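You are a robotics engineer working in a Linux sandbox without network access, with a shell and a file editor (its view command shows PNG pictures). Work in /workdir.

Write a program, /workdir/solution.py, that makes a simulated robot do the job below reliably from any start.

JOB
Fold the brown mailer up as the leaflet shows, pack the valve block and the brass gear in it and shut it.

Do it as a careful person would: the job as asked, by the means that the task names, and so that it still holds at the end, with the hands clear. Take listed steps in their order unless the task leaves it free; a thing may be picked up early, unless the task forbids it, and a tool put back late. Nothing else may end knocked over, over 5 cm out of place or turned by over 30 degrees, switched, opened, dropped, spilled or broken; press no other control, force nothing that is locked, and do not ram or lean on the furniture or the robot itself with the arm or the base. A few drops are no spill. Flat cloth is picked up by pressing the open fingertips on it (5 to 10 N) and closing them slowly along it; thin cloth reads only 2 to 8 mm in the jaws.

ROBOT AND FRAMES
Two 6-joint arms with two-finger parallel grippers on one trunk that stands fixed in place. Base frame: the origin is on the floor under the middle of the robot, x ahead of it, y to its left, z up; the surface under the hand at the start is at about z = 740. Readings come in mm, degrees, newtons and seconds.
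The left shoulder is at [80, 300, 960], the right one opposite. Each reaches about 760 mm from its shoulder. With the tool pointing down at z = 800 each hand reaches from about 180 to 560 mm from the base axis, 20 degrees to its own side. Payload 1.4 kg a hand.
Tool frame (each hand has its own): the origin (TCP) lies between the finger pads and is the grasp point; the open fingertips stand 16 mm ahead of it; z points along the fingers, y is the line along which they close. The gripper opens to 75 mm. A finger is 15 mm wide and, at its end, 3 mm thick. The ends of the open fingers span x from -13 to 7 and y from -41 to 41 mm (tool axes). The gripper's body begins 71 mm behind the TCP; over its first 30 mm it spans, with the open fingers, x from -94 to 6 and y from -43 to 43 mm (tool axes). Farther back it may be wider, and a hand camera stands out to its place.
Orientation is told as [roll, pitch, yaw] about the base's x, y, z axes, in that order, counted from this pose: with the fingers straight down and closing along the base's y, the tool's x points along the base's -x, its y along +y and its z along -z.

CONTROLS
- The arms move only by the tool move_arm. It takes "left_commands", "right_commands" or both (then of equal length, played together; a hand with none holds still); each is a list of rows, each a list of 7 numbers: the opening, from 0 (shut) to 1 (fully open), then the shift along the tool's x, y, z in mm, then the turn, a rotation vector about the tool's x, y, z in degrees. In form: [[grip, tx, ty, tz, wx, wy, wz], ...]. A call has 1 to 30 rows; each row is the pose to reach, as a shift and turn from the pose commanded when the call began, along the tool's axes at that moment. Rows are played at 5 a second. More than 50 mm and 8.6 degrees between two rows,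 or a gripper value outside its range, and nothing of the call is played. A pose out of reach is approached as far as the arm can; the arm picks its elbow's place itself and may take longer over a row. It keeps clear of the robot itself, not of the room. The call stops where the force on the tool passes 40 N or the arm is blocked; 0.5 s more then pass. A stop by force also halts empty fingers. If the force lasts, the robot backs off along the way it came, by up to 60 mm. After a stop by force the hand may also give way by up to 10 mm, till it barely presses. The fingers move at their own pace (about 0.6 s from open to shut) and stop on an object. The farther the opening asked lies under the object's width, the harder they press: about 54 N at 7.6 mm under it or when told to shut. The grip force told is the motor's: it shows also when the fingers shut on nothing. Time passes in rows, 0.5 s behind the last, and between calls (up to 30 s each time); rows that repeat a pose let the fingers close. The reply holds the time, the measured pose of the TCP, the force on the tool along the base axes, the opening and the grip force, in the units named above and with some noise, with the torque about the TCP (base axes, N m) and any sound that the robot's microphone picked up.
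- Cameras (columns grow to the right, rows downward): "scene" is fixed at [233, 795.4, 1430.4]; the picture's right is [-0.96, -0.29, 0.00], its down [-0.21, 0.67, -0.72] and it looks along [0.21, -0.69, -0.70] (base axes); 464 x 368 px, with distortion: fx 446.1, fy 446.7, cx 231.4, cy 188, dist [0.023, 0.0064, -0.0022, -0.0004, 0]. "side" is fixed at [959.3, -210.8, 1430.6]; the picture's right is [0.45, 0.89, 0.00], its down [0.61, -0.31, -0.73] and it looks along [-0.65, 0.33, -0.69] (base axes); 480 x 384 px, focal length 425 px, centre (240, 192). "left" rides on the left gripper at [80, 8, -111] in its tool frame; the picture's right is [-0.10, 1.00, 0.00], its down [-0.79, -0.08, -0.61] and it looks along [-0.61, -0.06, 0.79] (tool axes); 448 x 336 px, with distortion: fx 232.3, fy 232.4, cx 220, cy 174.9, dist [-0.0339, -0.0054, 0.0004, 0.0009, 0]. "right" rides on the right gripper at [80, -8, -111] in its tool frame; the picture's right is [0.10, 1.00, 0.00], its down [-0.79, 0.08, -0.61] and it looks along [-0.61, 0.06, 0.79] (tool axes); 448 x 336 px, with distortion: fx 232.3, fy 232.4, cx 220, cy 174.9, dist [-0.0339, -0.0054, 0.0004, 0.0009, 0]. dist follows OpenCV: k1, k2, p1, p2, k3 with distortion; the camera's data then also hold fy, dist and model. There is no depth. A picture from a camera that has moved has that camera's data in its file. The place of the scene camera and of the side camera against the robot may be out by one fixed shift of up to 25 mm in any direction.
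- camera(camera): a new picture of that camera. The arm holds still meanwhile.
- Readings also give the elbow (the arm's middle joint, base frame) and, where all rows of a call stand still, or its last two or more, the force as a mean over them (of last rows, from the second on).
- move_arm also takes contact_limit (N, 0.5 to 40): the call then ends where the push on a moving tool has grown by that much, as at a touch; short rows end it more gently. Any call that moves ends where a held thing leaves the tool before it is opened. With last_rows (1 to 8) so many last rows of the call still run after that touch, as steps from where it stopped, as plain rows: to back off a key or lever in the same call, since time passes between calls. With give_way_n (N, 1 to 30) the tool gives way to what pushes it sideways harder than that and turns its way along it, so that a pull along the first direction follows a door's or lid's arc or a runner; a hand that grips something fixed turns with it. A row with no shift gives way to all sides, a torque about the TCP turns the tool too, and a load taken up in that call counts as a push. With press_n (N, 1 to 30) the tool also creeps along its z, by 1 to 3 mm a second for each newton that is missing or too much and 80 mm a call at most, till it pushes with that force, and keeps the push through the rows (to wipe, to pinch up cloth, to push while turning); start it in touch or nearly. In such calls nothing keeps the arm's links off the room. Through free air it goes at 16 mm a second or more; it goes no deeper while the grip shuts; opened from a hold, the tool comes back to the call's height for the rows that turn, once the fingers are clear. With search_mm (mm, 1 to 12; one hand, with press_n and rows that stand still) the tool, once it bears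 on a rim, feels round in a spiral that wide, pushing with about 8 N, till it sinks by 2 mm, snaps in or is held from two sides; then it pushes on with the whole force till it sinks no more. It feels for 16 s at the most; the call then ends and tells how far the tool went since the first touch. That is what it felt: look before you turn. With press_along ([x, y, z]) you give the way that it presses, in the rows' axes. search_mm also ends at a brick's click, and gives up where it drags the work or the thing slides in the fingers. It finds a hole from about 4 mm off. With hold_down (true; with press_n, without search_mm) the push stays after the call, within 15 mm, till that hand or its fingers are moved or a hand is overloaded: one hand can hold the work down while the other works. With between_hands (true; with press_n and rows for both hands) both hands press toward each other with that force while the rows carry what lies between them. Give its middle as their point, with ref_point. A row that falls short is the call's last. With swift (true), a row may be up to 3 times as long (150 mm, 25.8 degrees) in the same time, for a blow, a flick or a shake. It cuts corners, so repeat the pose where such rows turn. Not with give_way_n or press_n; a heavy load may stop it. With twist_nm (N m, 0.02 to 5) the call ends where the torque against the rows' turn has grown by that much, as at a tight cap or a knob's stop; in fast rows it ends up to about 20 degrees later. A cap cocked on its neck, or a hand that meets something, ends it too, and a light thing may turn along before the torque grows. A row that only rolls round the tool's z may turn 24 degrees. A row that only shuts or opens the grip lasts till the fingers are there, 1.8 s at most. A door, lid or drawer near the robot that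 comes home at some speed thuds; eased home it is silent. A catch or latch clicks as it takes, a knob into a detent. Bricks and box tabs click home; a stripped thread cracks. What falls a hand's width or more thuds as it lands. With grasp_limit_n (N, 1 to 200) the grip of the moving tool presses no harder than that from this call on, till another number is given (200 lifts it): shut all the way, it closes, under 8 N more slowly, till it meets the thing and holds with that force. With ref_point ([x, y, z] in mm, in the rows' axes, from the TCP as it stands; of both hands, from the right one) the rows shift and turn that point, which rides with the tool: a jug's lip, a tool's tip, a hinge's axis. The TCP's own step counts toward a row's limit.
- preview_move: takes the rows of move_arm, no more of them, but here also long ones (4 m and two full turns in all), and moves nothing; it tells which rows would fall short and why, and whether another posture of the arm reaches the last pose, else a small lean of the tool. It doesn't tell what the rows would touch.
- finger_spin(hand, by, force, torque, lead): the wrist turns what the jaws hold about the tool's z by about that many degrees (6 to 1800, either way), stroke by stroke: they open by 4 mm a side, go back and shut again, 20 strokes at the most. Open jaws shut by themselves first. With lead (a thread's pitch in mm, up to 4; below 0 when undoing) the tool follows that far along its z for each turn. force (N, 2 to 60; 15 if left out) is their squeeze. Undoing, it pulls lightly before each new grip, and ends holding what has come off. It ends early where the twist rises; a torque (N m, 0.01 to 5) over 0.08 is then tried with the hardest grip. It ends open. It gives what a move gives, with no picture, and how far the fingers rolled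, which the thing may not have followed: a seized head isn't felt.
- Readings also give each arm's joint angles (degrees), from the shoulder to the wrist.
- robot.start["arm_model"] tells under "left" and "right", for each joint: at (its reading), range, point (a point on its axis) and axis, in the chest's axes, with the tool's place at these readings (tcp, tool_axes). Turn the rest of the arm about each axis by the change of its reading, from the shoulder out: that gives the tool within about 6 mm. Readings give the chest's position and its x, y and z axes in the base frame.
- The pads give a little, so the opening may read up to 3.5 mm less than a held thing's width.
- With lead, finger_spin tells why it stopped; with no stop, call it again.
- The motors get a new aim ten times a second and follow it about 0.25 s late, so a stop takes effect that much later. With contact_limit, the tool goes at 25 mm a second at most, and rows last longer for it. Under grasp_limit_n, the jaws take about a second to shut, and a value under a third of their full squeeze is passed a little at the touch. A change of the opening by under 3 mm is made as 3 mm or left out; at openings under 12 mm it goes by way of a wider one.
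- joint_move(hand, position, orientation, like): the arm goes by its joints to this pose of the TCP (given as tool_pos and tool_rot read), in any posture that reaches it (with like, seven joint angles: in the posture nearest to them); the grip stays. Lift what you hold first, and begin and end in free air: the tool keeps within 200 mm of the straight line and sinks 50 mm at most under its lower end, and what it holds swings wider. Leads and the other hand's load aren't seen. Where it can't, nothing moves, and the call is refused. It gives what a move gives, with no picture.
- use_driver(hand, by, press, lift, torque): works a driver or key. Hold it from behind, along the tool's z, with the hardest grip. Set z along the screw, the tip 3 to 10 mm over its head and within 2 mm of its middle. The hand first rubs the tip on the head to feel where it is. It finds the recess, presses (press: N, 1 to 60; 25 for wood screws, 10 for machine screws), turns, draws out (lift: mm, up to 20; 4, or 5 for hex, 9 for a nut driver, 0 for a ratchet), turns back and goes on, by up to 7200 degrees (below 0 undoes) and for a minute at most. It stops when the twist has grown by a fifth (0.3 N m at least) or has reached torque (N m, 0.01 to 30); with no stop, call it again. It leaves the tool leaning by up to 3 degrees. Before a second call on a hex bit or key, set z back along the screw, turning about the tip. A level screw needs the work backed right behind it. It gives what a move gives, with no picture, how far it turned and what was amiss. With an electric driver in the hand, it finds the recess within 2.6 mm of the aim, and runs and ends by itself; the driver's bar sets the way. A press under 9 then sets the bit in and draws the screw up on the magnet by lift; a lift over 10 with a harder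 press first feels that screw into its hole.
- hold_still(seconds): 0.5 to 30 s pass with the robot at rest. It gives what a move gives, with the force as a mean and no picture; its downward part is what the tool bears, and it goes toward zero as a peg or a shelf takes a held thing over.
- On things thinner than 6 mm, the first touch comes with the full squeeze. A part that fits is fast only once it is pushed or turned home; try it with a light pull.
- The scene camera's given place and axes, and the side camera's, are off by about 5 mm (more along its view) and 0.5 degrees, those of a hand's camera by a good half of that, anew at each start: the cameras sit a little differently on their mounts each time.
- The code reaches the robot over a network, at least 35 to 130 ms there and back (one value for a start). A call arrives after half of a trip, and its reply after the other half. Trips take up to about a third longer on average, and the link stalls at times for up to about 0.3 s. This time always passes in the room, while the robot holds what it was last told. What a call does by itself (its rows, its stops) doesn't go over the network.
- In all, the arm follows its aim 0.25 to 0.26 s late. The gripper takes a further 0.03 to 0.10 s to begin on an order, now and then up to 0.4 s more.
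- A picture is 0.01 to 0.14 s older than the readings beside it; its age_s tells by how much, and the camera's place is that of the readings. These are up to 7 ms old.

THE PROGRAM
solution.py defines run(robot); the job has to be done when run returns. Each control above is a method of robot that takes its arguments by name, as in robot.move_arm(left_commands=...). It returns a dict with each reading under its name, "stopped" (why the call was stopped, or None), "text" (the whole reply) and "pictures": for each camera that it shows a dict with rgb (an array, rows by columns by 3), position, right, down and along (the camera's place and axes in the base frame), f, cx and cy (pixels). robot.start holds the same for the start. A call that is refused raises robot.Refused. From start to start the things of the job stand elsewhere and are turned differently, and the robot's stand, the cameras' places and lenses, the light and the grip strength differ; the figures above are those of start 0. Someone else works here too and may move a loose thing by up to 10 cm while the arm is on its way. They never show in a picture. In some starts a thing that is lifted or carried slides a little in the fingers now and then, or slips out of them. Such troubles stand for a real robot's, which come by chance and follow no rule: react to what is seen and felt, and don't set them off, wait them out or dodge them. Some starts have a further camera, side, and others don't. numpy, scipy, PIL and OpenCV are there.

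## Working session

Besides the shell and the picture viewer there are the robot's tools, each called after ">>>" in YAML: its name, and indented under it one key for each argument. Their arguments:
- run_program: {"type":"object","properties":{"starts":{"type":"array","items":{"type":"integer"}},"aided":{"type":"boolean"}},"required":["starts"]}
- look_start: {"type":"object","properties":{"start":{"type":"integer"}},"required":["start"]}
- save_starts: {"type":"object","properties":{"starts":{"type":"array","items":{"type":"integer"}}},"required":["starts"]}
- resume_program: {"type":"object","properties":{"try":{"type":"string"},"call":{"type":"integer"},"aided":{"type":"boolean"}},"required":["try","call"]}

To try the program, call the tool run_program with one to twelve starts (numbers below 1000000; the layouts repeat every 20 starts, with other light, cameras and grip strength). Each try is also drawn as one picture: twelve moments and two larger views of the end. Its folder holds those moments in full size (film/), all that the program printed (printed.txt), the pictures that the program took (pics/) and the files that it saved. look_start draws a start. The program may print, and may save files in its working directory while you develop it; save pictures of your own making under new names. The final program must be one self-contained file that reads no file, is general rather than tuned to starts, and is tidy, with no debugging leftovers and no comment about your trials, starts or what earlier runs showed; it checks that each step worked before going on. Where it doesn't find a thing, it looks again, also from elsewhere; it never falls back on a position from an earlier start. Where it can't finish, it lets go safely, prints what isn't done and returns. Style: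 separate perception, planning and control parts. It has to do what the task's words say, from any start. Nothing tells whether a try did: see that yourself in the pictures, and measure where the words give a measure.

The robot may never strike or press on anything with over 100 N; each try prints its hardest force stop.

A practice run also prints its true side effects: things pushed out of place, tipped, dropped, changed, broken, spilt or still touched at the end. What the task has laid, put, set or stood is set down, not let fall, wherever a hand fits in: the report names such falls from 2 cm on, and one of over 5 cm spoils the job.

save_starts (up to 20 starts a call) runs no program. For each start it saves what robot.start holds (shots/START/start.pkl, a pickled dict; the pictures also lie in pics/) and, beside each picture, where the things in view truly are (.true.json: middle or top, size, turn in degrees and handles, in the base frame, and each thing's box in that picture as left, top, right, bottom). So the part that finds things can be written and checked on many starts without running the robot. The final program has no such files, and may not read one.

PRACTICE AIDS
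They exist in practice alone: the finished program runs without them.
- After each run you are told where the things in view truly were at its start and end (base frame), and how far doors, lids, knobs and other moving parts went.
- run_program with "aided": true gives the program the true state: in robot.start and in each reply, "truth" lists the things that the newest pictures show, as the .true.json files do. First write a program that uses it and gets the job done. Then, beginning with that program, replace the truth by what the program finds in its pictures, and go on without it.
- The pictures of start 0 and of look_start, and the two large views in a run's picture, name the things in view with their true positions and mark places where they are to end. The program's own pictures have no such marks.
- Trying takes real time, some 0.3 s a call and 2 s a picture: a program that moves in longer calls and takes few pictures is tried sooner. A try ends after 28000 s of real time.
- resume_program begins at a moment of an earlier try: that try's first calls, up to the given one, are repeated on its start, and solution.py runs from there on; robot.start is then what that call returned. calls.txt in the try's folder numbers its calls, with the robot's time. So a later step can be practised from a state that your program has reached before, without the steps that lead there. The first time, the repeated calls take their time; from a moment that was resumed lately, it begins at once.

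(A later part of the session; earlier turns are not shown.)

```bash
cd /workdir && cat src/c_perception.py src/d_planning.py
```

```text
# ======================================================================
# Perception
# ======================================================================


class View:
    """A picture, where its camera stood, and which of its pixels the robot hides."""

    def __init__(self, picture, hand=None, joints=None):
        self.hand, self.joints = hand, joints
        self.rgb = picture["rgb"]
        axes = np.c_[picture["right"], picture["down"], picture["along"]]
        self.reported = self.pose = pose(picture["position"], nearest_rotation(axes))
        self.focal = np.array([picture["f"], picture.get("fy", picture["f"])])
        self.centre = np.array([picture["cx"], picture["cy"]])
        self.dist = np.array(picture.get("dist", np.zeros(5)), float)
        logs = np.log(self.rgb.astype(np.float32) + 10)
        self.warmth = logs[..., 0] - (logs[..., 1] + logs[..., 2]) / 2
        self.light = logs.mean(2)
        self.hidden = np.zeros(self.light.shape, np.uint8)

    def project(self, points, at=None):
        """Pixels and depths of points of the base frame."""
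        local = apply(inverse(self.pose if at is None else at), points)
        depth = local[..., 2]
        x, y = np.moveaxis(local[..., :2] / np.maximum(depth, 1.0)[..., None], -1, 0)
        k1, k2, p1, p2, k3 = self.dist
        r = np.minimum(x * x + y * y, 2.5)
        gain = 1 + r * (k1 + r * (k2 + r * k3))
        bent = np.stack([x * gain + 2 * p1 * x * y + p2 * (r + 2 * x * x),
                         y * gain + 2 * p2 * x * y + p1 * (r + 2 * y * y)], -1)
        return bent * self.focal + self.centre, depth

    def hide(self, parts, margin):
        """Marks the pixels that these convex bodies cover."""
        covered = np.zeros_like(self.hidden)
        for part in parts:
            pixels, depth = self.project(part)
            if (depth > 5).sum() >= 3:
                hull = cv2.convexHull(np.clip(pixels[depth > 5], -3000, 3000).astype(np.int32))
                cv2.fillConvexPoly(covered, hull, 1)
        self.hidden |= cv2.dilate(covered, np.ones((2 * margin + 1,) * 2, np.uint8))

    def sample(self, image, pixels):
        """Values of an image at pixels, and whether these can be seen."""
        maps = np.clip(pixels, -99, 9999).astype(np.float32).reshape(-1, pixels.shape[-2], 2)
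        values = cv2.remap(image, maps, None, cv2.INTER_LINEAR, borderMode=cv2.BORDER_REPLICATE)
        seen = cv2.remap(self.hidden, maps, None, cv2.INTER_NEAREST, borderValue=1) == 0
        return values.reshape(pixels.shape[:-1] + image.shape[2:]), seen.reshape(pixels.shape[:-1])


def _edge_samples(step=4.0):
    """Points along the panels' borders: panel, point and outward direction in the flat blank."""
    panels, points, outward = [], [], []
    for index, outline in enumerate(OUTLINES.values()):
        following = np.roll(outline, -1, 0)
        normal = np.sign(np.cross(outline, following).sum(0)[2]) * Z
        for a, b in zip(outline, following):
            count = int(np.linalg.norm(b - a) // step)
            panels += [index] * count
            points += [a + (b - a) * (k + 0.5) / count for k in range(count)]
            outward += [np.cross(unit(b - a), normal)] * count
    return np.array(panels), np.array(points), np.array(outward)


def _within(outline, points):
    """Which points lie inside a polygon."""
    x, y = points[..., 0, None], points[..., 1, None]
    a, b = outline, np.roll(outline, -1, 0)
    crossing = a[:, 0] + (y - a[:, 1]) * (b[:, 0] - a[:, 0]) / (b[:, 1] - a[:, 1] + 1e-9)
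    return (((a[:, 1] > y) != (b[:, 1] > y)) & (x < crossing)).sum(-1) % 2 == 1


EDGE_PANEL, EDGE_POINT, EDGE_OUTWARD = _edge_samples()
ON_RIM_OF_BLANK = ~np.any([_within(outline, EDGE_POINT + reach * EDGE_OUTWARD)
                           for outline in OUTLINES.values() for reach in (2, 5, 8)], 0)


def find_steps(view, image, pixels, normals, reach, least):
    """How far along each normal the image drops most steeply, and where it does so clearly."""
    steps = np.arange(-reach - 3, reach + 3.01, 0.5)
    line = pixels[:, None] + steps[:, None] * normals[:, None]
    across = normals[:, None, ::-1] * (1, -1)
    profiles, seen = view.sample(image, np.array([line + k * across for k in (-1.5, 0, 1.5)]))
    drop = cv2.filter2D(profiles.mean(0), -1, np.array([[1, 1, 1, 1, 0.7, 0, -0.7, -1, -1, -1, -1]]) / 4.7)
    usable = cv2.erode(seen[1].astype(np.uint8), np.ones((1, 11), np.uint8)) > 0
    drop[~usable | (np.abs(steps) > reach)] = 0
    best = np.clip(np.argmax(drop * np.exp(-0.35 * (steps / reach) ** 2), 1), 1, len(steps) - 2)
    before, peak, after = (drop[np.arange(len(best)), best + k] for k in (-1, 0, 1))
    offsets = steps[best] + 0.5 * np.clip(0.5 * (before - after) / (before - 2 * peak + after - 1e-9), -1, 1)
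    return offsets, (peak > least) & (before > 0) & (after > 0)


class Sighting:
    """The pose of a hand's camera against the flat blank, fitted to the blank's outline."""

    def __init__(self, view, frame, place):
        """place: numbers the spots where the blank has lain"""
        self.view, self.place = view, place
        points = apply(frame, EDGE_POINT[ON_RIM_OF_BLANK])
        outward = EDGE_OUTWARD[ON_RIM_OF_BLANK] @ frame[:3, :3].T
        camera = view.pose
        for reach in (40, 30, 20, 12, 8, 5, 4, 4):
            pixels, depth = view.project(points, camera)
            along = unit(view.project(points + np.cross(Z, outward), camera)[0] - pixels)
            normals = along[:, ::-1] * (1, -1)
            normals *= np.sign(((view.project(points + outward, camera)[0] - pixels) * normals).sum(1))[:, None]
            thickness = np.abs(((view.project(points + Z * CARD / 2, camera)[0] - pixels) * normals).sum(1))
            offsets, found = find_steps(view, view.warmth, pixels, normals, reach, 0.12)
            found &= depth > 30
            targets = pixels + normals * (offsets - thickness)[:, None]

            def misses(x):
                moved = view.project(points[found], camera @ small_motion(x))[0]
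                return ((moved - targets[found]) * normals[found]).sum(1)

            for _ in range(4):
                miss = misses(np.zeros(6))
                jac = np.array([(misses(0.01 * e) - miss) / 0.01 for e in np.eye(6)]).T
                weighted = jac.T / (1 + (6 * miss / reach) ** 2)
                information = weighted @ jac + np.diag([1, 1, 1, 10, 10, 10]) * reach ** 2 / 500
                camera = camera @ small_motion(-np.linalg.solve(information, weighted @ miss))
        self.camera = inverse(frame) @ camera
        self.support = int((np.abs(miss) < 1).sum())
        self.good = self.support > 70 and self.support > 0.7 * len(miss)
        spread = np.linalg.inv(information) + np.diag([0.5, 0.5, 0.5, 0.15, 0.15, 0.15]) ** 2
        self.weight = np.linalg.cholesky(np.linalg.inv(spread)).T


def calibrate(calibrations, frames, sightings):
    """Both arms' calibrations and the blank's frames that agree best with the sightings."""
    def unpack(x):
        fitted = {hand: Calibration(calibrations[hand].model, x[12 * k:12 * k + 12]) for k, hand in enumerate(HANDS)}
        return fitted, [on_table(*spot, TABLE) for spot in x[24:].reshape(-1, 3)]

    known = {}

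    def camera(calibration, view):
        key = id(view), calibration.errors.tobytes()
        if key not in known:
            known[key] = calibration.camera(view.joints, view.reported)
        return known[key]

    def misses(x):
        fitted, spots = unpack(x)
        rows = [s.weight @ motion_vector(inverse(spots[s.place] @ s.camera) @ camera(fitted[s.view.hand], s.view))
                for s in sightings]
        return np.concatenate(rows + [x[:24] / np.tile(Calibration.SPREAD, 2), (x - start)[24:] / 100])

    start = np.concatenate([calibrations[hand].errors for hand in HANDS] + [(*f[:2, 3], yaw_of(f)) for f in frames])
    return unpack(least_squares(misses, start, loss="soft_l1", f_scale=2.5, max_nfev=10).x)


# ======================================================================
# Planning: tool poses for the left hand in the mailer's frame; the right hand mirrors them
# ======================================================================

MIRROR = np.diag([1.0, -1.0, 1.0, 1.0])


def attitude(lean, swing=0.0, spin=0.0):
    """The hand leans outward by lean, that lean is swung toward the robot, and the hand spins about its fingers."""
    return turn(Z, swing) @ turn(X, -lean) @ from_rpy(0, 0, spin)


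class Way(NamedTuple):
    """A way point: the tool's pose, the opening, and the force with which a point of the tool pushes."""
    pose: np.ndarray
    opening: float
    force: np.ndarray = np.zeros(3)
    point: np.ndarray = TIP

    def shifted(self, shift):
        return self._replace(pose=pose(shift) @ self.pose)

    def pushing(self, force):
        return self._replace(force=np.array(force, float))

    def toward(self, other, share):
        rot = between(self.pose, other.pose, share)[:3, :3]
        opening, force, point, place = (a + share * (b - a) for a, b in zip(
            (*self[1:], apply(self.pose, self.point)), (*other[1:], apply(other.pose, other.point))))
        return Way(pose(place - rot @ point, rot), opening, force, point)


def fingertip_at(place, rot, opening=0.0, finger=1):
    """The way point that puts the inner edge of one fingertip at a place."""
    point = TIP + finger * opening / 2 * Y
    return Way(pose(np.array(place, float) - rot @ point, rot), opening, point=point)


def placed(hand, frame, path):
    """A path planned for the left hand, for this hand in the base frame."""
    flip = np.eye(4) if hand == "left" else MIRROR
    return [Way(frame @ flip @ way.pose @ flip, way.opening, (frame @ flip)[:3, :3] @ way.force, apply(flip, way.point))
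            for way in path]


def unplaced(hand, frame, way):
    """The reverse of placed, for one way point."""
    flip = np.eye(4) if hand == "left" else MIRROR
    return placed(hand, flip @ inverse(frame) @ flip, [way])[0]


def withdrawn(way, distance):
    """A way point drawn back along the fingers."""
    return way.shifted(-distance * way.pose[:3, 2])


def looking_at(target, distance, rot):
    """The tool pose that aims the hand's camera at a point."""
    return pose(target - rot @ (CAMERA_AT + distance * CAMERA_ALONG), rot)


CREASE_MOMENT = 1.95  # N mm for each mm of a crease's length
ABOVE_TABLE = 2.0


def finger_attitude(heading, tilt, lean):
    """The fingers close along a heading; the hand leans along it, and tilts across it to its camera's side."""
    return turn(Z, heading) @ turn(X, -lean) @ turn(Y, -tilt) @ from_rpy(0, 0, 0)


class Flap(NamedTuple):
    """A flap that lies flat and is lifted by its edge with the inner face of one open finger."""
    hinge: np.ndarray
    outward: np.ndarray
    length: float
    moment: float
    thrust: float
    rot: np.ndarray
    finger: int

    def way(self, reach, height, push=(0, 0), across=0.0, rot=None, opening=OPENING):
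        place = self.hinge + reach * self.outward + height * Z + across * Y
        way = fingertip_at(place, self.rot if rot is None else rot, opening, self.finger)
        return way.pushing(push[0] * self.outward + push[1] * Z)

    def catching(self):
        """Down beside the edge and against it; the finger stays on the table till it bears on the edge."""
        beside, thrust = self.length + 6, min(self.thrust, 9)
        return [self.way(beside, 10), self.way(beside, ABOVE_TABLE, (0, -4)),
                self.way(self.length, ABOVE_TABLE, (-thrust, -5)), self.way(self.length, ABOVE_TABLE, (-thrust, -3)),
                self.way(self.length, ABOVE_TABLE, (-thrust, -1)), self.way(self.length, ABOVE_TABLE, (-thrust, 0)),
                self.way(self.length, ABOVE_TABLE + 1, (-self.thrust, 0))]

    def on_edge(self, angle, share=1.0):
        """The fingertip bears on the edge, along the flap; friction carries the flap."""
        along, across = share * self.thrust, share * min(1, angle / 13) * self.moment / self.length
        push = -along * cos(angle) - across * sin(angle), across * cos(angle) - along * sin(angle)
        return self.way(self.length * cos(angle), ABOVE_TABLE + self.length * sin(angle), push)

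    def on_pad(self, angle, **more):
        """The edge of the raised flap lies against the finger's pad."""
        across = self.moment / self.length
        along = np.interp(angle, (25, 60), (1.2, 0)) * across
        push = -along * cos(angle) - across * sin(angle), across * cos(angle) - along * sin(angle)
        return self.way(self.length * cos(angle) + CARD / 2 * sin(angle), self.length * sin(angle) - 16, push, **more)

    def on_face(self, angle, lever, moment, **more):
        force = moment / lever
        return self.way(lever * cos(angle) + CARD / 2 * sin(angle), CARD / 2 * (1 - cos(angle)) + lever * sin(angle),
                        (-force * sin(angle), force * cos(angle)), **more)


WALL_MOMENT = CREASE_MOMENT * 2 * EAR_HINGE
FRONT = Flap(np.array([-HALF_DEPTH, 24, 0]), -X, WALL, WALL_MOMENT, 10, finger_attitude(-90, 15, -5), -1)
BACK_EAR = Flap(np.array([83, EAR_HINGE, 0]), Y, EAR, CREASE_MOMENT * 58, 8, finger_attitude(0, 12, 6), 1)
SIDE_WALL = Flap(np.array([0, HALF_WIDTH, 0]), Y, 129.8, CREASE_MOMENT * 115, 5, finger_attitude(0, 25, 5), 1)


def holding(u, v, tilt=35.0, back=8.0):
    """Shut fingertips on the card; the hand is narrow along u."""
    return fingertip_at((u, v, CARD + 5 * sin(tilt) + 3 * sin(back)), finger_attitude(-90, tilt, -back))


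HOLDING_IN_LINE = holding(36, -8, 35, -20)
HOLDING_ASIDE = fingertip_at((0, 42, CARD + 2.5), finger_attitude(0, 18, 14))
HOLDING_OUTSIDE = fingertip_at((15, 151, CARD + 2.5), finger_attitude(0, 10, 26))

STATION = pose((370, 0, TABLE))  # the frame of the poses that don't depend on where the mailer lies
REST, OVERVIEW, *SURVEY = [Way(pose(place, finger_attitude(*angles)), OPENING) for place, angles in (
    ((-75, 260, 200), (-62, 5, 0)), ((-90, 320, 210), (0, -8, 0)),
    ((-25, 205, 130), (-100, 25, -35)), ((55, 0, 120), (-90, 10, 5)), ((15, 140, 130), (-40, 40, 60)),
    ((-50, 40, 175), (55, -10, 50)), ((-65, 30, 155), (40, 30, 5)), ((45, 95, 100), (45, 35, -5)),
    ((40, 75, 135), (55, -20, -5)))]


def lift_path(flap, angle):
    """From the caught edge up to an angle."""
    return [flap.on_edge(a) for a in np.linspace(0, angle, int(angle // 6) + 1)[1:]]


def sprung_back(angle):
    """Where a crease comes to rest after it was folded to an angle."""
    return 0.57 * (angle - 12)


def release_path(flap, angle):
    """Back down to where the flap rests, and off its edge."""
    rest = sprung_back(angle)
    back = [flap.on_edge(a, share) for a, share in zip(np.linspace(angle, rest, 4), (0.7, 0.5, 0.3, 0))]
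    return back + [back[-1].shifted(10 * flap.outward + 3 * Z)]


def wall_moment(angle):
    """What it takes to hold a wall at an angle; near the floor its ears press on the side walls."""
    return np.interp(angle, (0, 13, 133, 146), (0, 1, 1, 2.5)) * WALL_MOMENT


def sweep(way_at, start, end, step=8):
    return [way_at(a) for a in np.linspace(start, end, int(abs(end - start) // step) + 2)]


def slack(path):
    return [way.pushing((0, 0, 0)) for way in path]


def behind_back_wall(angle, lever, v, gap):
    """A place outside the back wall, or the lid that goes on from it, and the push that holds the wall there."""
    bend = min(angle, 13) * max(0, 1 - WALL / lever)
    outward = np.array([sin(angle + bend), 0, -cos(angle + bend)])
    top = np.array([HALF_DEPTH + WALL * cos(angle), v, CARD / 2 + WALL * sin(angle)])
    place = top + (lever - WALL) * np.cross(outward, Y) + (CARD / 2 + gap) * outward
    return place, -outward * wall_moment(angle) / lever


def ear_root_path():
    """One open finger slides in under the raised ear, wedges it up and lifts the back wall by the ear's root."""
    flat, steep, thrust = attitude(62, 10), attitude(38, 5), np.array([0, -6, 0])
    path = [fingertip_at((u, v, z), flat, OPENING) for u, v, z in ((95, 165, 50), (97, 152, 9), (104, 112, 5))]
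    path += [fingertip_at((106, v, 3), rot, OPENING).pushing(thrust * k) for v, rot, k in ((103, flat, 0.5), (98, steep, 1))]
    for angle in (0, 6, 13, 22, 32, 42, 52):
        place, push = behind_back_wall(angle, 49.5, 98, -3)
        path.append(fingertip_at(place, turn(Y, -0.8 * angle) @ steep, OPENING).pushing(push + thrust))
    return path


def at_back_wall(angle):
    """Shut fingers carry the lid's far end over, and move down to the wall for the last of the way."""
    share = np.interp(angle, (80, 115), (0, 1))
    rot = between(pose(rot=attitude(72, 10)), pose(rot=finger_attitude(-90, 42, 5)), share)[:3, :3]
    place, push = behind_back_wall(angle, np.interp(angle, (95, 115, 138), (176, 125, 66)), 84 - 20 * share, 7 - 3.5 * share)
    point = TIP - 24 * (1 - share) * Z
    return Way(pose(place - rot @ point, rot), 0.0, push, point)


def at_front_wall(angle):
    """The near finger pushes the wall over; the wall's top passes between the fingers."""
    rot = finger_attitude(-90, np.interp(angle, (40, 80), (15, 35)), -np.interp(angle, (100, 150), (5, 10)))
    more = dict(rot=rot, across=np.interp(angle, (70, 130), (0, 22)), opening=np.interp(angle, (45, 100), (OPENING, 24)))
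    return FRONT.on_pad(angle, **more) if angle < 85 else FRONT.on_face(angle, np.interp(angle, (110, 140), (45, 50)), 0.7 * WALL_MOMENT, **more)


def nudging_front_wall(angle):
    return FRONT.on_face(angle, 50, 0.3 * WALL_MOMENT, rot=finger_attitude(-90, 38, -25), across=36, opening=0).shifted(-3 * X)


def ear_pose(wall, wall_angle, angle):
    return Mailer(np.eye(4), {wall: wall_angle, f"left {wall} ear": angle}).panel_poses()[f"left {wall} ear"]


def at_ear(wall, wall_angle, angle):
    """Shut fingers on the outer face of the left ear of the front or back wall."""
    panel, lever = ear_pose(wall, wall_angle, angle), 40
    if wall == "front":
        u, gap = -HALF_DEPTH - np.interp(angle, (60, 120), (12, 20)), 5.5
        rot = finger_attitude(-90, np.interp(angle, (60, 130), (42, 38)), np.interp(angle, (0, 150), (-8, 8)))
    else:
        u, gap = HALF_DEPTH + np.interp(angle, (20, 90), (36, 25)), 4
        rot = finger_attitude(0, np.interp(angle, (20, 100), (12, 32)), np.interp(angle, (10, 90, 150), (62, 30, 25)))
    place = apply(panel, (u, EAR_HINGE + lever, -gap))
    return fingertip_at(place, rot).pushing(panel[:3, 2] * CREASE_MOMENT * 58 / lever)


def on_back_ear(wall_angle, opening=0.0):
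    """The fingers take the back wall's ear by its faces and turn with the wall."""
    place = apply(ear_pose("back", wall_angle, 90), (HALF_DEPTH + 33, EAR_HINGE + 37, CARD / 2))
    return fingertip_at(place, finger_attitude(0, wall_angle - 45, 0), opening, 0)


def at_side(angle):
    """Up to 90 degrees the side rises as one; from there to 270 the inner wall rolls over, ending between the fingers."""
    bend = max(angle - 90, 0)
    angles = {"left outer": min(angle, 90), "left rim": min(bend, 90), "left inner": max(bend - 90, 0)}
    panel = Mailer(np.eye(4), angles).panel_poses()["left inner"]
    lever = np.interp(angle, (40, 90), (45, 34))
    rot = finger_attitude(0, np.interp(angle, (10, 70, 150), (12, 30, 38)), np.interp(angle, (10, 90, 180, 250), (62, 22, 18, 0)))
    place = apply(panel, (0, 168.1 + lever, -np.interp(angle, (90, 180, 230), (5, 3, 0))))
    across = (HALF_WIDTH + CARD / 2 - place[1]) / rot[1, 1]
    opening = np.interp(angle, (90, 130), (0, 60)) if angle < 180 else min(60, across + 2)
    force = CREASE_MOMENT * 112 / (lever + np.interp(angle, (90, 105), (70, 3))) * panel[:3, 2]
    if angle > 180:
        force[1] = -np.interp(angle, (180, 240), (0, 2))
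    return fingertip_at(place, rot, opening, -1).pushing(force)


def on_rim(opening, height=0.0, force=0.0):
    """The fingers straddle the double wall, and the palm lies over its top."""
    rot = finger_attitude(0, 43, 0)
    return Way(pose(np.array([-30, 94.5, 68 + height]) - rot @ PALM, rot), opening, -force * Z, PALM)


def at_foot_of_side(opening, lean=0.0):
    """The fingertips straddle the double wall just over the floor."""
    return fingertip_at((0, 100.5 - max(opening, 12) / 2 + 3 * (opening > 0), 9.5), finger_attitude(0, 28, lean), opening, 0)


def at_item(opening, height=0.0, tilt=35.0):
    """The fingers reach down the sides of an item, in the item's own frame."""
    return fingertip_at((2, 0, 5.5 + height), finger_attitude(0, tilt, 0), opening, 0)


def lid_panel(name, lid=0.0, tuck=0.0, wing=0.0):
    return Mailer(np.eye(4), {"back": 90, "lid": lid, "tuck": tuck, "left wing": wing}).panel_poses()[name]


LID_ROOT, LID_END = HALF_DEPTH + WALL, HALF_DEPTH + WALL + LID


def on_front_wall(opening):
    return fingertip_at((-HALF_DEPTH, 25, 38), finger_attitude(-90, 30, 0), opening, 0)


def at_wing(angle):
    """The near finger pushes the wing round; the far one comes up behind the lid and bears against it."""
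    panel, lever = lid_panel("left wing", wing=angle), 36
    rot = finger_attitude(-90, np.interp(angle, (0, 60, 115), (52, 58, 76)), 0)
    place = apply(panel, (LID_ROOT + 50, HALF_LID + lever, -np.interp(angle, (0, 90), (5, 0))))
    opening = min(60, HALF_DEPTH + CARD / 2 + np.interp(angle, (105, 135), (14, 0)) - place[0])
    force = CREASE_MOMENT * 100 / lever * panel[:3, 2]
    force[0] = min(force[0], 0)
    return fingertip_at(place, rot, opening, -1).pushing(force * np.interp(angle, (130, 165), (1, 0)))


def on_tuck(angle, opening=0.0):
    """The fingers take the tuck by its faces and turn with it; opened, the upper one pushes it on."""
    place = apply(lid_panel("tuck", tuck=angle), (LID_END + 41, 25, 0 if opening else CARD / 2))
    return fingertip_at(place, finger_attitude(-90, 45, -min(angle, 72)), opening, 1)


JAW_DEPTH = 45.0


def over_tuck(depth):
    """The jaws go down over the lid and narrow, so that the near finger folds the tuck in between them."""
    far, near = np.interp(depth, (8, 32), (22, 2)), np.interp(depth, (-26, 0, 20, JAW_DEPTH), (-39, -45, -43, -38))
    place, opening = (HALF_DEPTH + CARD / 2 + far, 20, WALL + LID + 3 - depth), far - near
    force = np.interp(depth, (-25, 0, 25), (0, 4, 4)) * np.array([0.15, 0, -1])
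    return fingertip_at(place, finger_attitude(-90, 35, 0), opening, 1).pushing(force)


def carrying_lid(angle, opening=40.0, force=4.0):
    """Lid and tuck lie between the jaws and turn with the hand; the far pad bears on the lid's end."""
    lean = angle + min(angle / 2, 4)
    place = apply(lid_panel("lid", lid=angle), (LID_END + CARD / 2, 20, 0)) + JAW_DEPTH * np.array([sin(lean), 0, -cos(lean)])
    return fingertip_at(place, finger_attitude(-90, 35, -lean), opening, 1).pushing(-force * Z)


def astride_lid(lid, tuck, force=0.0):
    """One fingertip stands on the tuck and, once the hand may lean, one on the lid; each stays on its spot."""
    near = apply(lid_panel("tuck", lid=lid, tuck=tuck), (LID_END + 35, 20, 0))
    span = apply(lid_panel("lid", lid=lid), (LID_END - 42, 20, 0)) - near
    rot = finger_attitude(-90, 28, -max(np.degrees(np.arctan2(span[2], span[0])), 0))
    return fingertip_at(near - 2.5 * rot[:, 2], rot, np.linalg.norm(span), -1).pushing(-force * Z)


def on_lid(lid, lean, opening, force):
    """The far fingertip presses on the lid."""
    place = apply(lid_panel("lid", lid=lid), (LID_END - 42, 20, -2.5))
    return fingertip_at(place, finger_attitude(-90, 28, -lean), opening, 1).pushing(-force * Z)
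```

```bash
cd /workdir && cat src/e_control.py src/f_job.py
```

```text
# ======================================================================
# Control
# ======================================================================


class Trouble(Exception):
    """A step did not go as planned."""


class Slip(Trouble):
    """The fingers lost touch with what was between them."""


class Hand:
    """One arm: what it last read and what it was last told."""

    def __init__(self, name, start):
        self.name = name
        self.model = ArmModel(start["arm_model"][name], np.array(start["chest position"]))
        self.calibration = Calibration(self.model)
        self.read(start)
        self.halt(min(self.width, OPENING))

    def read(self, reply):
        self.reading = pose(reply[f"{self.name}_tool_pos"], from_rpy(*reply[f"{self.name}_tool_rot"]))
        self.joints = np.array(reply[f"{self.name}_joint angles"])[ArmModel.JOINTS]
        self.width = reply[f"{self.name}_gripper_width"]
        self.squeeze = reply[f"{self.name}_gripper_force"]
        self.force = np.array(reply[f"{self.name}_ft_force"])
        self.torque = np.array(reply[f"{self.name}_ft_torque"])

    def push(self, point):
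        """The force with which a point of the tool pushes; the joints with least friction count most."""
        tool, points, axes = self.model.chain(self.joints)
        borne = np.cross(axes, (tool[:3, 3] - points) / 1000) @ self.force + axes @ self.torque
        levers = np.cross(axes, (apply(tool, point) - points) / 1000)
        return -np.linalg.lstsq(levers / ArmModel.DRAG[:, None], borne / ArmModel.DRAG, rcond=None)[0]

    @property
    def pose(self):
        """Where the tool truly is."""
        return self.calibration.correction(self.joints) @ self.reading

    def halt(self, opening):
        """The command now stands where the tool is."""
        self.command, self.aim = self.reading, Way(self.pose, opening)
        self.aimed_joints, self.heading = self.joints + self.calibration.offsets(self.joints), np.zeros(6)

    def command_for(self, way, slow=True):
        """The pose to command next: it makes up for calibration, friction and the force wanted."""
        joints = self.model.solve(way.pose, self.aimed_joints)[0]
        self.heading = np.clip(self.heading + (joints - self.aimed_joints) / 0.4, -1, 1) * slow
        lead = (self.model.FRICTION * self.heading - self.calibration.offsets(joints)
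                + self.model.deflection(joints, apply(way.pose, way.point), way.force))
        self.aim, self.aimed_joints = way, joints
        return self.model.chain(joints + lead)[0] @ inverse(self.model.chain(joints)[0]) @ way.pose


class Body:
    """Moves the hands through true poses and takes pictures."""

    def __init__(self, robot):
        self.robot = robot
        self.hands = {name: Hand(name, robot.start) for name in HANDS}
        self.cameras = set(robot.start["pictures"])
        self.heard = []

    def __getitem__(self, name):
        return self.hands[name]

    def _take_in(self, reply):
        for hand in self.hands.values():
            hand.read(reply)
        self.heard += [str(value) for key, value in reply.items() if key == "heard" and value]

    def _rows(self, paths, step, spin):
        """Paths of equal length, cut in step into way points of one row each."""
        rows = [{name: self[name].aim for name in paths}]
        for ways in zip(*paths.values()):
            last, count = rows[-1], 1
            for name, way in zip(paths, ways):
                change = motion_vector(inverse(last[name].pose) @ way.pose)
                count = max(count, np.linalg.norm(change[:3]) / step, np.linalg.norm(change[3:]) / spin,
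                            np.linalg.norm(way.force - last[name].force) / 4)
            count = int(np.ceil(count))
            rows += [{name: last[name].toward(way, k / count) for name, way in zip(paths, ways)}
                     for k in range(1, count + 1)]
        return rows[1:]

    def _send(self, order, names, **arguments):
        try:
            reply = order(**arguments)
        except self.robot.Refused as refusal:
            raise Trouble(f"a move was refused ({refusal})") from None
        self._take_in(reply)
        for reason in filter(None, [reply["stopped"]] + [text for key, text in reply.items() if "out of reach" in key]):
            for name in names:
                self[name].halt(self[name].aim.opening)
            raise (Slip if "left the tool" in reason else Trouble)(reason)

    def follow(self, paths, step=10.0, spin=5.0, carrying=False, **options):
        """Plays a path for each hand named; step and spin limit the mm and degrees of a row."""
        rows = self._rows(paths, step, spin)
        while rows:
            arguments, played = {}, 30
            for name in paths:
                hand, origin = self[name], inverse(self[name].command)
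                arguments[f"{name}_commands"] = table = []
                for row in rows[:played]:
                    hand.command = hand.command_for(row[name])
                    grip = float(np.clip(row[name].opening / OPENING, 0, 1))
                    table.append([grip] + motion_vector(origin @ hand.command).tolist())
            try:
                self._send(self.robot.move_arm, paths, **arguments, **options)
            except Slip as slip:
                if carrying:
                    raise
                row = re.search(r"row (\d+)", str(slip))
                played = min(int(row[1]) if row else played, len(rows) - 1, played - 1)
                rows[played:] = self._rows({name: [row[name] for row in rows[played:]] for name in paths}, step, spin)
            rows = rows[played:]

    def move(self, name, *path, **options):
        self.follow({name: path}, **options)

    def grip(self, name, opening, **options):
        self.move(name, *[self[name].aim._replace(opening=opening)] * 3, **options)

    def jump(self, name, way):
        """Through free air, by the joints; the opening stays."""
        hand = self[name]
        hand.command = hand.command_for(way._replace(opening=hand.aim.opening), slow=False)
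        self._send(self.robot.joint_move, [name], hand=name, position=hand.command[:3, 3].tolist(),
                   orientation=to_rpy(hand.command[:3, :3]).tolist())

    def wait(self, seconds=0.5):
        self._take_in(self.robot.hold_still(seconds=seconds))

    def look(self, camera):
        picture = self.robot.camera(camera=camera)["pictures"][camera]
        if camera in HANDS:
            view = View(picture, camera, self[camera].joints)
            view.pose = self[camera].calibration.camera(view.joints, view.reported)
        else:
            view = View(picture)
        for name, hand in self.hands.items():
            parts = [apply(hand.pose, part) for part in hand_parts(hand.width)]
            view.hide(parts[:-1] if name == camera else parts + hand.model.links(hand.joints), 7)
        return view


# ======================================================================
# The job
# ======================================================================

HOLD_FORCE = 18.0


class Job:
    """The steps of the job; self.mailer is what was last seen of the mailer."""

    def __init__(self, body, mailer):
        self.body, self.mailer = body, mailer
        self.holds = {}

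    def place(self, hand, *path):
        return placed(hand, self.mailer.frame, path)

    def move(self, hand, *path, **options):
        """Plays a path planned in the mailer's frame; a hand that holds the mailer pushes against it."""
        paths = {hand: self.place(hand, *path)}
        if OTHER[hand] in self.holds:
            hold = self.holds[OTHER[hand]]
            paths[OTHER[hand]] = [hold.pushing(hold.force - 0.85 * way.force * (1, 1, 0)) for way in paths[hand]]
        self.body.follow(paths, **options)

    def travel(self, hand, *path):
        self.move(hand, *path, step=35, spin=6)

    def here(self, hand):
        """The way point that a hand aims at, in the mailer's frame."""
        return unplaced(hand, self.mailer.frame, self.body[hand].aim).pushing((0, 0, 0))

    def rest(self, *hands):
        self.body.follow({hand: placed(hand, STATION, [REST]) for hand in hands}, step=35, spin=6)

    def hold(self, hand, way, force=HOLD_FORCE):
        self.travel(hand, withdrawn(way, 90), withdrawn(way, 12))
        self.move(hand, way, way.pushing(-force * Z))
        self.holds[hand] = self.body[hand].aim

    def let_go(self, hand):
        del self.holds[hand]
        way = self.here(hand)
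        self.move(hand, way, way.shifted(8 * Z))
        self.travel(hand, withdrawn(way.shifted(8 * Z), 90))

    def drag(self, goal, grips):
        """Both hands press on the card and slide it to a frame."""
        start = self.mailer.frame
        self.body.follow({hand: self.place(hand, withdrawn(grips[hand], 90), withdrawn(grips[hand], 12)) for hand in HANDS},
                         step=35, spin=6)
        paths = {}
        for hand in HANDS:
            ways = [placed(hand, between(start, goal, share), [grips[hand]])[0] for share in np.linspace(0, 1, 5)]
            push = 5.5 * unit(ways[-1].pose[:3, 3] - ways[0].pose[:3, 3]) - 8 * Z
            paths[hand] = ([ways[0].pushing(-8 * Z)] + [way.pushing(push) for way in ways]
                           + [ways[-1].pushing(push), ways[-1], ways[-1].shifted(10 * Z)])
        self.body.follow(paths)
        self.mailer = Mailer(goal, self.mailer.angles)
        self.body.follow({hand: self.place(hand, withdrawn(self.here(hand), 90)) for hand in HANDS}, step=35)

    def lift_edge(self, hand, flap, angle):
        """Catches a flap's edge and lifts it; tells whether the finger still has it."""
        self.travel(hand, flap.way(flap.length + 6, 80), flap.way(flap.length + 6, 20))
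        self.move(hand, *flap.catching(), *lift_path(flap, angle), step=4)
        way = self.body[hand].aim
        ahead = (apply(self.body[hand].pose, way.point) - apply(way.pose, way.point)) @ unit(way.force)
        self.move(hand, *release_path(flap, angle))
        return ahead

    def note(self, **angles):
        self.mailer = self.mailer.folded({name.replace("_", " "): angle for name, angle in angles.items()})

    def lift_by_ear_root(self, hand):
        path = ear_root_path()
        self.travel(hand, path[0])
        self.move(hand, *path[1:], step=6)
        self.trace(hand, "root")
        self.move(hand, *slack(path[:6:-1]))
        self.travel(hand, self.here(hand).shifted((0, 40, 5)), self.here(hand).shifted((0, 80, 25)))

    def push_lid(self, hand, start, to):
        path = sweep(at_back_wall, start - 12, to)
        entry = slack(path)[0]
        self.travel(hand, entry.shifted((-30, 130, 40)), entry.shifted((0, 100, 0)))
        self.move(hand, entry, *path[1:], path[-1])
        self.trace(hand, "lid")
        self.move(hand, *slack(sweep(at_back_wall, to, sprung_back(to) - 8)))
        self.travel(hand, self.here(hand).shifted((0, 100, 0)), self.here(hand).shifted((-30, 130, 20)))

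    def push_front_wall(self, hand, start):
        entry = slack([at_front_wall(start)])[0]
        self.travel(hand, entry.shifted((-10, 0, 90)), entry.shifted((-10, 0, 15)))
        self.move(hand, entry.shifted(-10 * X), entry, *sweep(at_front_wall, start, 132))
        self.finish_front_wall(hand)

    def finish_front_wall(self, hand):
        for angle in range(136, 166, 4):
            self.move(hand, at_front_wall(angle - 2), at_front_wall(angle))
            if np.linalg.norm(self.body[hand].force) > (22 if angle > 155 else 30):
                break
        self.trace(hand, f"front {angle}")
        self.move(hand, *slack(sweep(at_front_wall, angle, 80)))
        self.travel(hand, self.here(hand).shifted((0, 10, 70)))

    def nudge_front_wall(self, hand):
        path = sweep(nudging_front_wall, 55, 96)
        self.travel(hand, withdrawn(path[0], 90), withdrawn(path[0], 25))
        self.move(hand, *path, path[-1])
        self.trace(hand, "nudge")
        self.move(hand, *slack(path[::-3]), withdrawn(slack(path)[1], 60))

    def fold_ear(self, hand, wall, to=170):
        def way_at(angle):
            stands = self.mailer.angles[wall]
            return at_ear(wall, stands - np.interp(angle, (110, 160), (0, 10 if wall == "front" else 4)), angle)
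        start = self.mailer.angles[f"{hand} {wall} ear"]
        entry = slack([way_at(start)])[0]
        behind = -(18 if wall == "front" else 10) * ear_pose(wall, self.mailer.angles[wall], start)[:3, 2]
        self.travel(hand, withdrawn(entry, 90).shifted(behind + 30 * Z), withdrawn(entry, 35).shifted(behind))
        self.move(hand, entry.shifted(behind), entry, *sweep(way_at, start, to), way_at(to))
        self.trace(hand, wall)
        self.move(hand, *slack(sweep(way_at, to, 80)))
        self.travel(hand, withdrawn(self.here(hand), 90))

    def hold_back_wall(self, hand):
        start = self.mailer.angles["back"]
        entry = on_back_ear(start, 40)
        self.travel(hand, entry.shifted((-70, 0, 80)), entry.shifted((-35, 0, 40)))
        self.move(hand, entry)
        self.move(hand, *[on_back_ear(start)] * 5, grasp_limit_n=200)
        self.trace(hand, "pinch")
        self.turn_back_wall(hand, 76)

    def turn_back_wall(self, hand, to):
        self.move(hand, *sweep(lambda angle: on_back_ear(angle).pushing(-np.interp(angle, (40, 70), (4, 12)) * Z),
                               self.mailer.angles["back"], to))
        self.holds[hand] = self.body[hand].aim
        self.note(back=to)
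        self.trace(hand, "up")

    def raise_side(self, hand):
        entry = slack([at_side(8)])[0]
        self.travel(hand, withdrawn(entry, 60).shifted(40 * Z), withdrawn(entry, 35))
        self.move(hand, entry, *sweep(at_side, 8, 105))
        self.trace(hand, "105")

    def roll_side(self, hand):
        for a, b in ((105, 165), (165, 180), (180, 195), (195, 255)):
            self.move(hand, *sweep(at_side, a, b))
            self.trace(hand, b)

    def seat_side(self, hand):
        for _ in range(4):
            self.move(hand, at_foot_of_side(34, 7), *[at_foot_of_side(0, 7)] * 4, *[at_foot_of_side(0)] * 3, grasp_limit_n=200, spin=2)
            self.trace(hand, "pinch")
            if self.body[hand].width < 10.5:
                break
        self.move(hand, *[at_foot_of_side(20)] * 3, on_rim(20, 5))
        self.move(hand, *[on_rim(0, 5)] * 6, grasp_limit_n=7)
        for force in (8, 14, 18, 22):
            self.move(hand, *[on_rim(0, 0, force)] * 2)
            if np.linalg.norm(self.body[hand].force) > 30:
                break
        self.trace(hand, force)
        self.move(hand, *[on_rim(20, 0, force)] * 3)
        self.trace(hand, "open")
        self.move(hand, on_rim(24), on_rim(24, 6))

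    def hold_side(self, hand):
        self.move(hand, on_rim(24, 3), on_rim(24, 0, 6), *[on_rim(0, 0, 14)] * 5, grasp_limit_n=25)
        self.holds[hand] = self.body[hand].aim

    def release(self, hand, opening=36):
        del self.holds[hand]
        way = self.here(hand)
        self.move(hand, way, way, *[way._replace(opening=opening)] * 3)
        self.travel(hand, self.here(hand).shifted((-10, 0, 35)), self.here(hand).shifted((-30, 0, 80)))

    def hold_front_wall(self, hand):
        entry = on_front_wall(36)
        self.travel(hand, entry.shifted((-10, 30, 85)), entry.shifted((0, 0, 45)))
        self.move(hand, entry, *[on_front_wall(0)] * 5, on_front_wall(0).pushing(-15 * Z), grasp_limit_n=200)
        self.holds[hand] = self.body[hand].aim
        self.trace(hand, "front")

    def fold_wing(self, hand):
        start = self.mailer.angles[f"{hand} wing"]
        entry = slack([at_wing(start)])[0]
        behind = -10 * lid_panel("left wing", wing=start)[:3, 2]
        self.travel(hand, entry.shifted(behind + (-40, 130, 60)), entry.shifted(behind + (0, 55, 15)))
        self.move(hand, entry.shifted(behind), entry, *sweep(at_wing, start, 90))
        self.trace(hand, "wing 90")
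        self.move(hand, *sweep(at_wing, 90, 170), *[at_wing(170)] * 2, grasp_limit_n=25)
        self.trace(hand, "wing 170")
        self.move(hand, *slack(sweep(at_wing, 170, 75, 16)))
        self.travel(hand, self.here(hand).shifted((0, 70, 25)))

    def pack(self, hand, frame, width, spot):
        opening = min(width + 26, OPENING)
        self.body.move(hand, *placed(hand, frame, [at_item(opening, 110), at_item(opening, 30)]), step=35, spin=6)
        self.body.move(hand, *placed(hand, frame, [at_item(opening), at_item(opening), *[at_item(0)] * 5]), grasp_limit_n=200)
        sunk = apply(self.body[hand].pose, TIP)[2] - apply(self.body[hand].aim.pose, TIP)[2]
        self.trace(hand, "grasp")
        self.body.move(hand, *placed(hand, frame, [at_item(0, 85)]), step=20)
        down = at_item(0, sunk).shifted((*spot, CARD))
        self.move(hand, down.shifted((-70, 130, 85)), down.shifted((-55, 0, 85)), down.shifted((-6, 0, 80)), step=25)
        self.move(hand, down.shifted((-3, 0, 40)), down, down.pushing(-1 * Z))
        self.trace(hand, "down")
        free = down._replace(opening=width + 12)
        self.move(hand, *[free] * 3, free.shifted(25 * Z))
        self.travel(hand, withdrawn(free.shifted(25 * Z), 110))

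    def bend_tuck(self, hand):
        entry = on_tuck(0, 44).shifted(20 * X)
        self.travel(hand, withdrawn(entry, 55).shifted((-30, 30, 0)), withdrawn(entry, 45))
        self.move(hand, entry, *[on_tuck(0)] * 5, grasp_limit_n=200)
        self.trace(hand, "pinch")
        self.move(hand, *sweep(lambda angle: on_tuck(angle).pushing((min(angle / 6, 2), 0, -8)), 0, 72))
        self.trace(hand, "bent")
        for a, b in ((72, 100),):
            self.move(hand, *sweep(lambda angle: on_tuck(angle, 22).pushing((2, 0, -5.5)), a, b))
            self.trace(hand, b)
        self.move(hand, *sweep(lambda angle: on_tuck(angle, 22), 100, 72), on_tuck(55, 34))
        self.travel(hand, withdrawn(self.here(hand), 50))

    def crease_lid(self, hand):
        entry = over_tuck(-40)
        self.travel(hand, entry.shifted((-40, 30, 35)), entry.shifted(15 * Z))
        self.move(hand, *sweep(over_tuck, -40, JAW_DEPTH))
        self.trace(hand, "in")
        self.move(hand, *sweep(carrying_lid, 0, 52, 5))
        self.trace(hand, "carried")
        self.move(hand, *sweep(lambda angle: carrying_lid(angle, 40, 1), 52, 34), *[carrying_lid(34, 68, 0)] * 3)
        self.trace(hand, "open")
        self.travel(hand, withdrawn(self.here(hand), 80))

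    def shut(self, hand):
        lid, tuck = self.mailer.angles["lid"], self.mailer.angles["tuck"]
        entry = astride_lid(lid, tuck)
        self.travel(hand, entry.shifted(45 * Z), entry.shifted(20 * Z))
        self.move(hand, entry, astride_lid(35, 88, 2), astride_lid(44, 96, 3))
        self.trace(hand, 44)
        self.move(hand, astride_lid(47, 110, 4), astride_lid(50, 122, 5))
        self.trace(hand, 50)
        for angle in (60, 68):
            self.move(hand, astride_lid(angle - 4, 122, 7), astride_lid(angle, 122, 7))
            self.trace(hand, angle)
        if self.body.robot.angles()["lid"] < 60:
            return
        self.move(hand, astride_lid(70, 100, 7), on_lid(72, 5, 65, 7), on_lid(76, -8, OPENING, 7), on_lid(80, -8, OPENING, 7))
        self.trace(hand, 80)
        for force in (8, 14, 20):
            self.move(hand, *[on_lid(90, -8, OPENING, force)] * 3)
            self.trace(hand, f"press {force}")
        self.move(hand, self.here(hand), self.here(hand).shifted(30 * Z), step=4)
        self.trace(hand, "up")
        self.travel(hand, withdrawn(self.here(hand), 110))

    def trace(self, hand, tag):
        sh(self, hand, tag)
```

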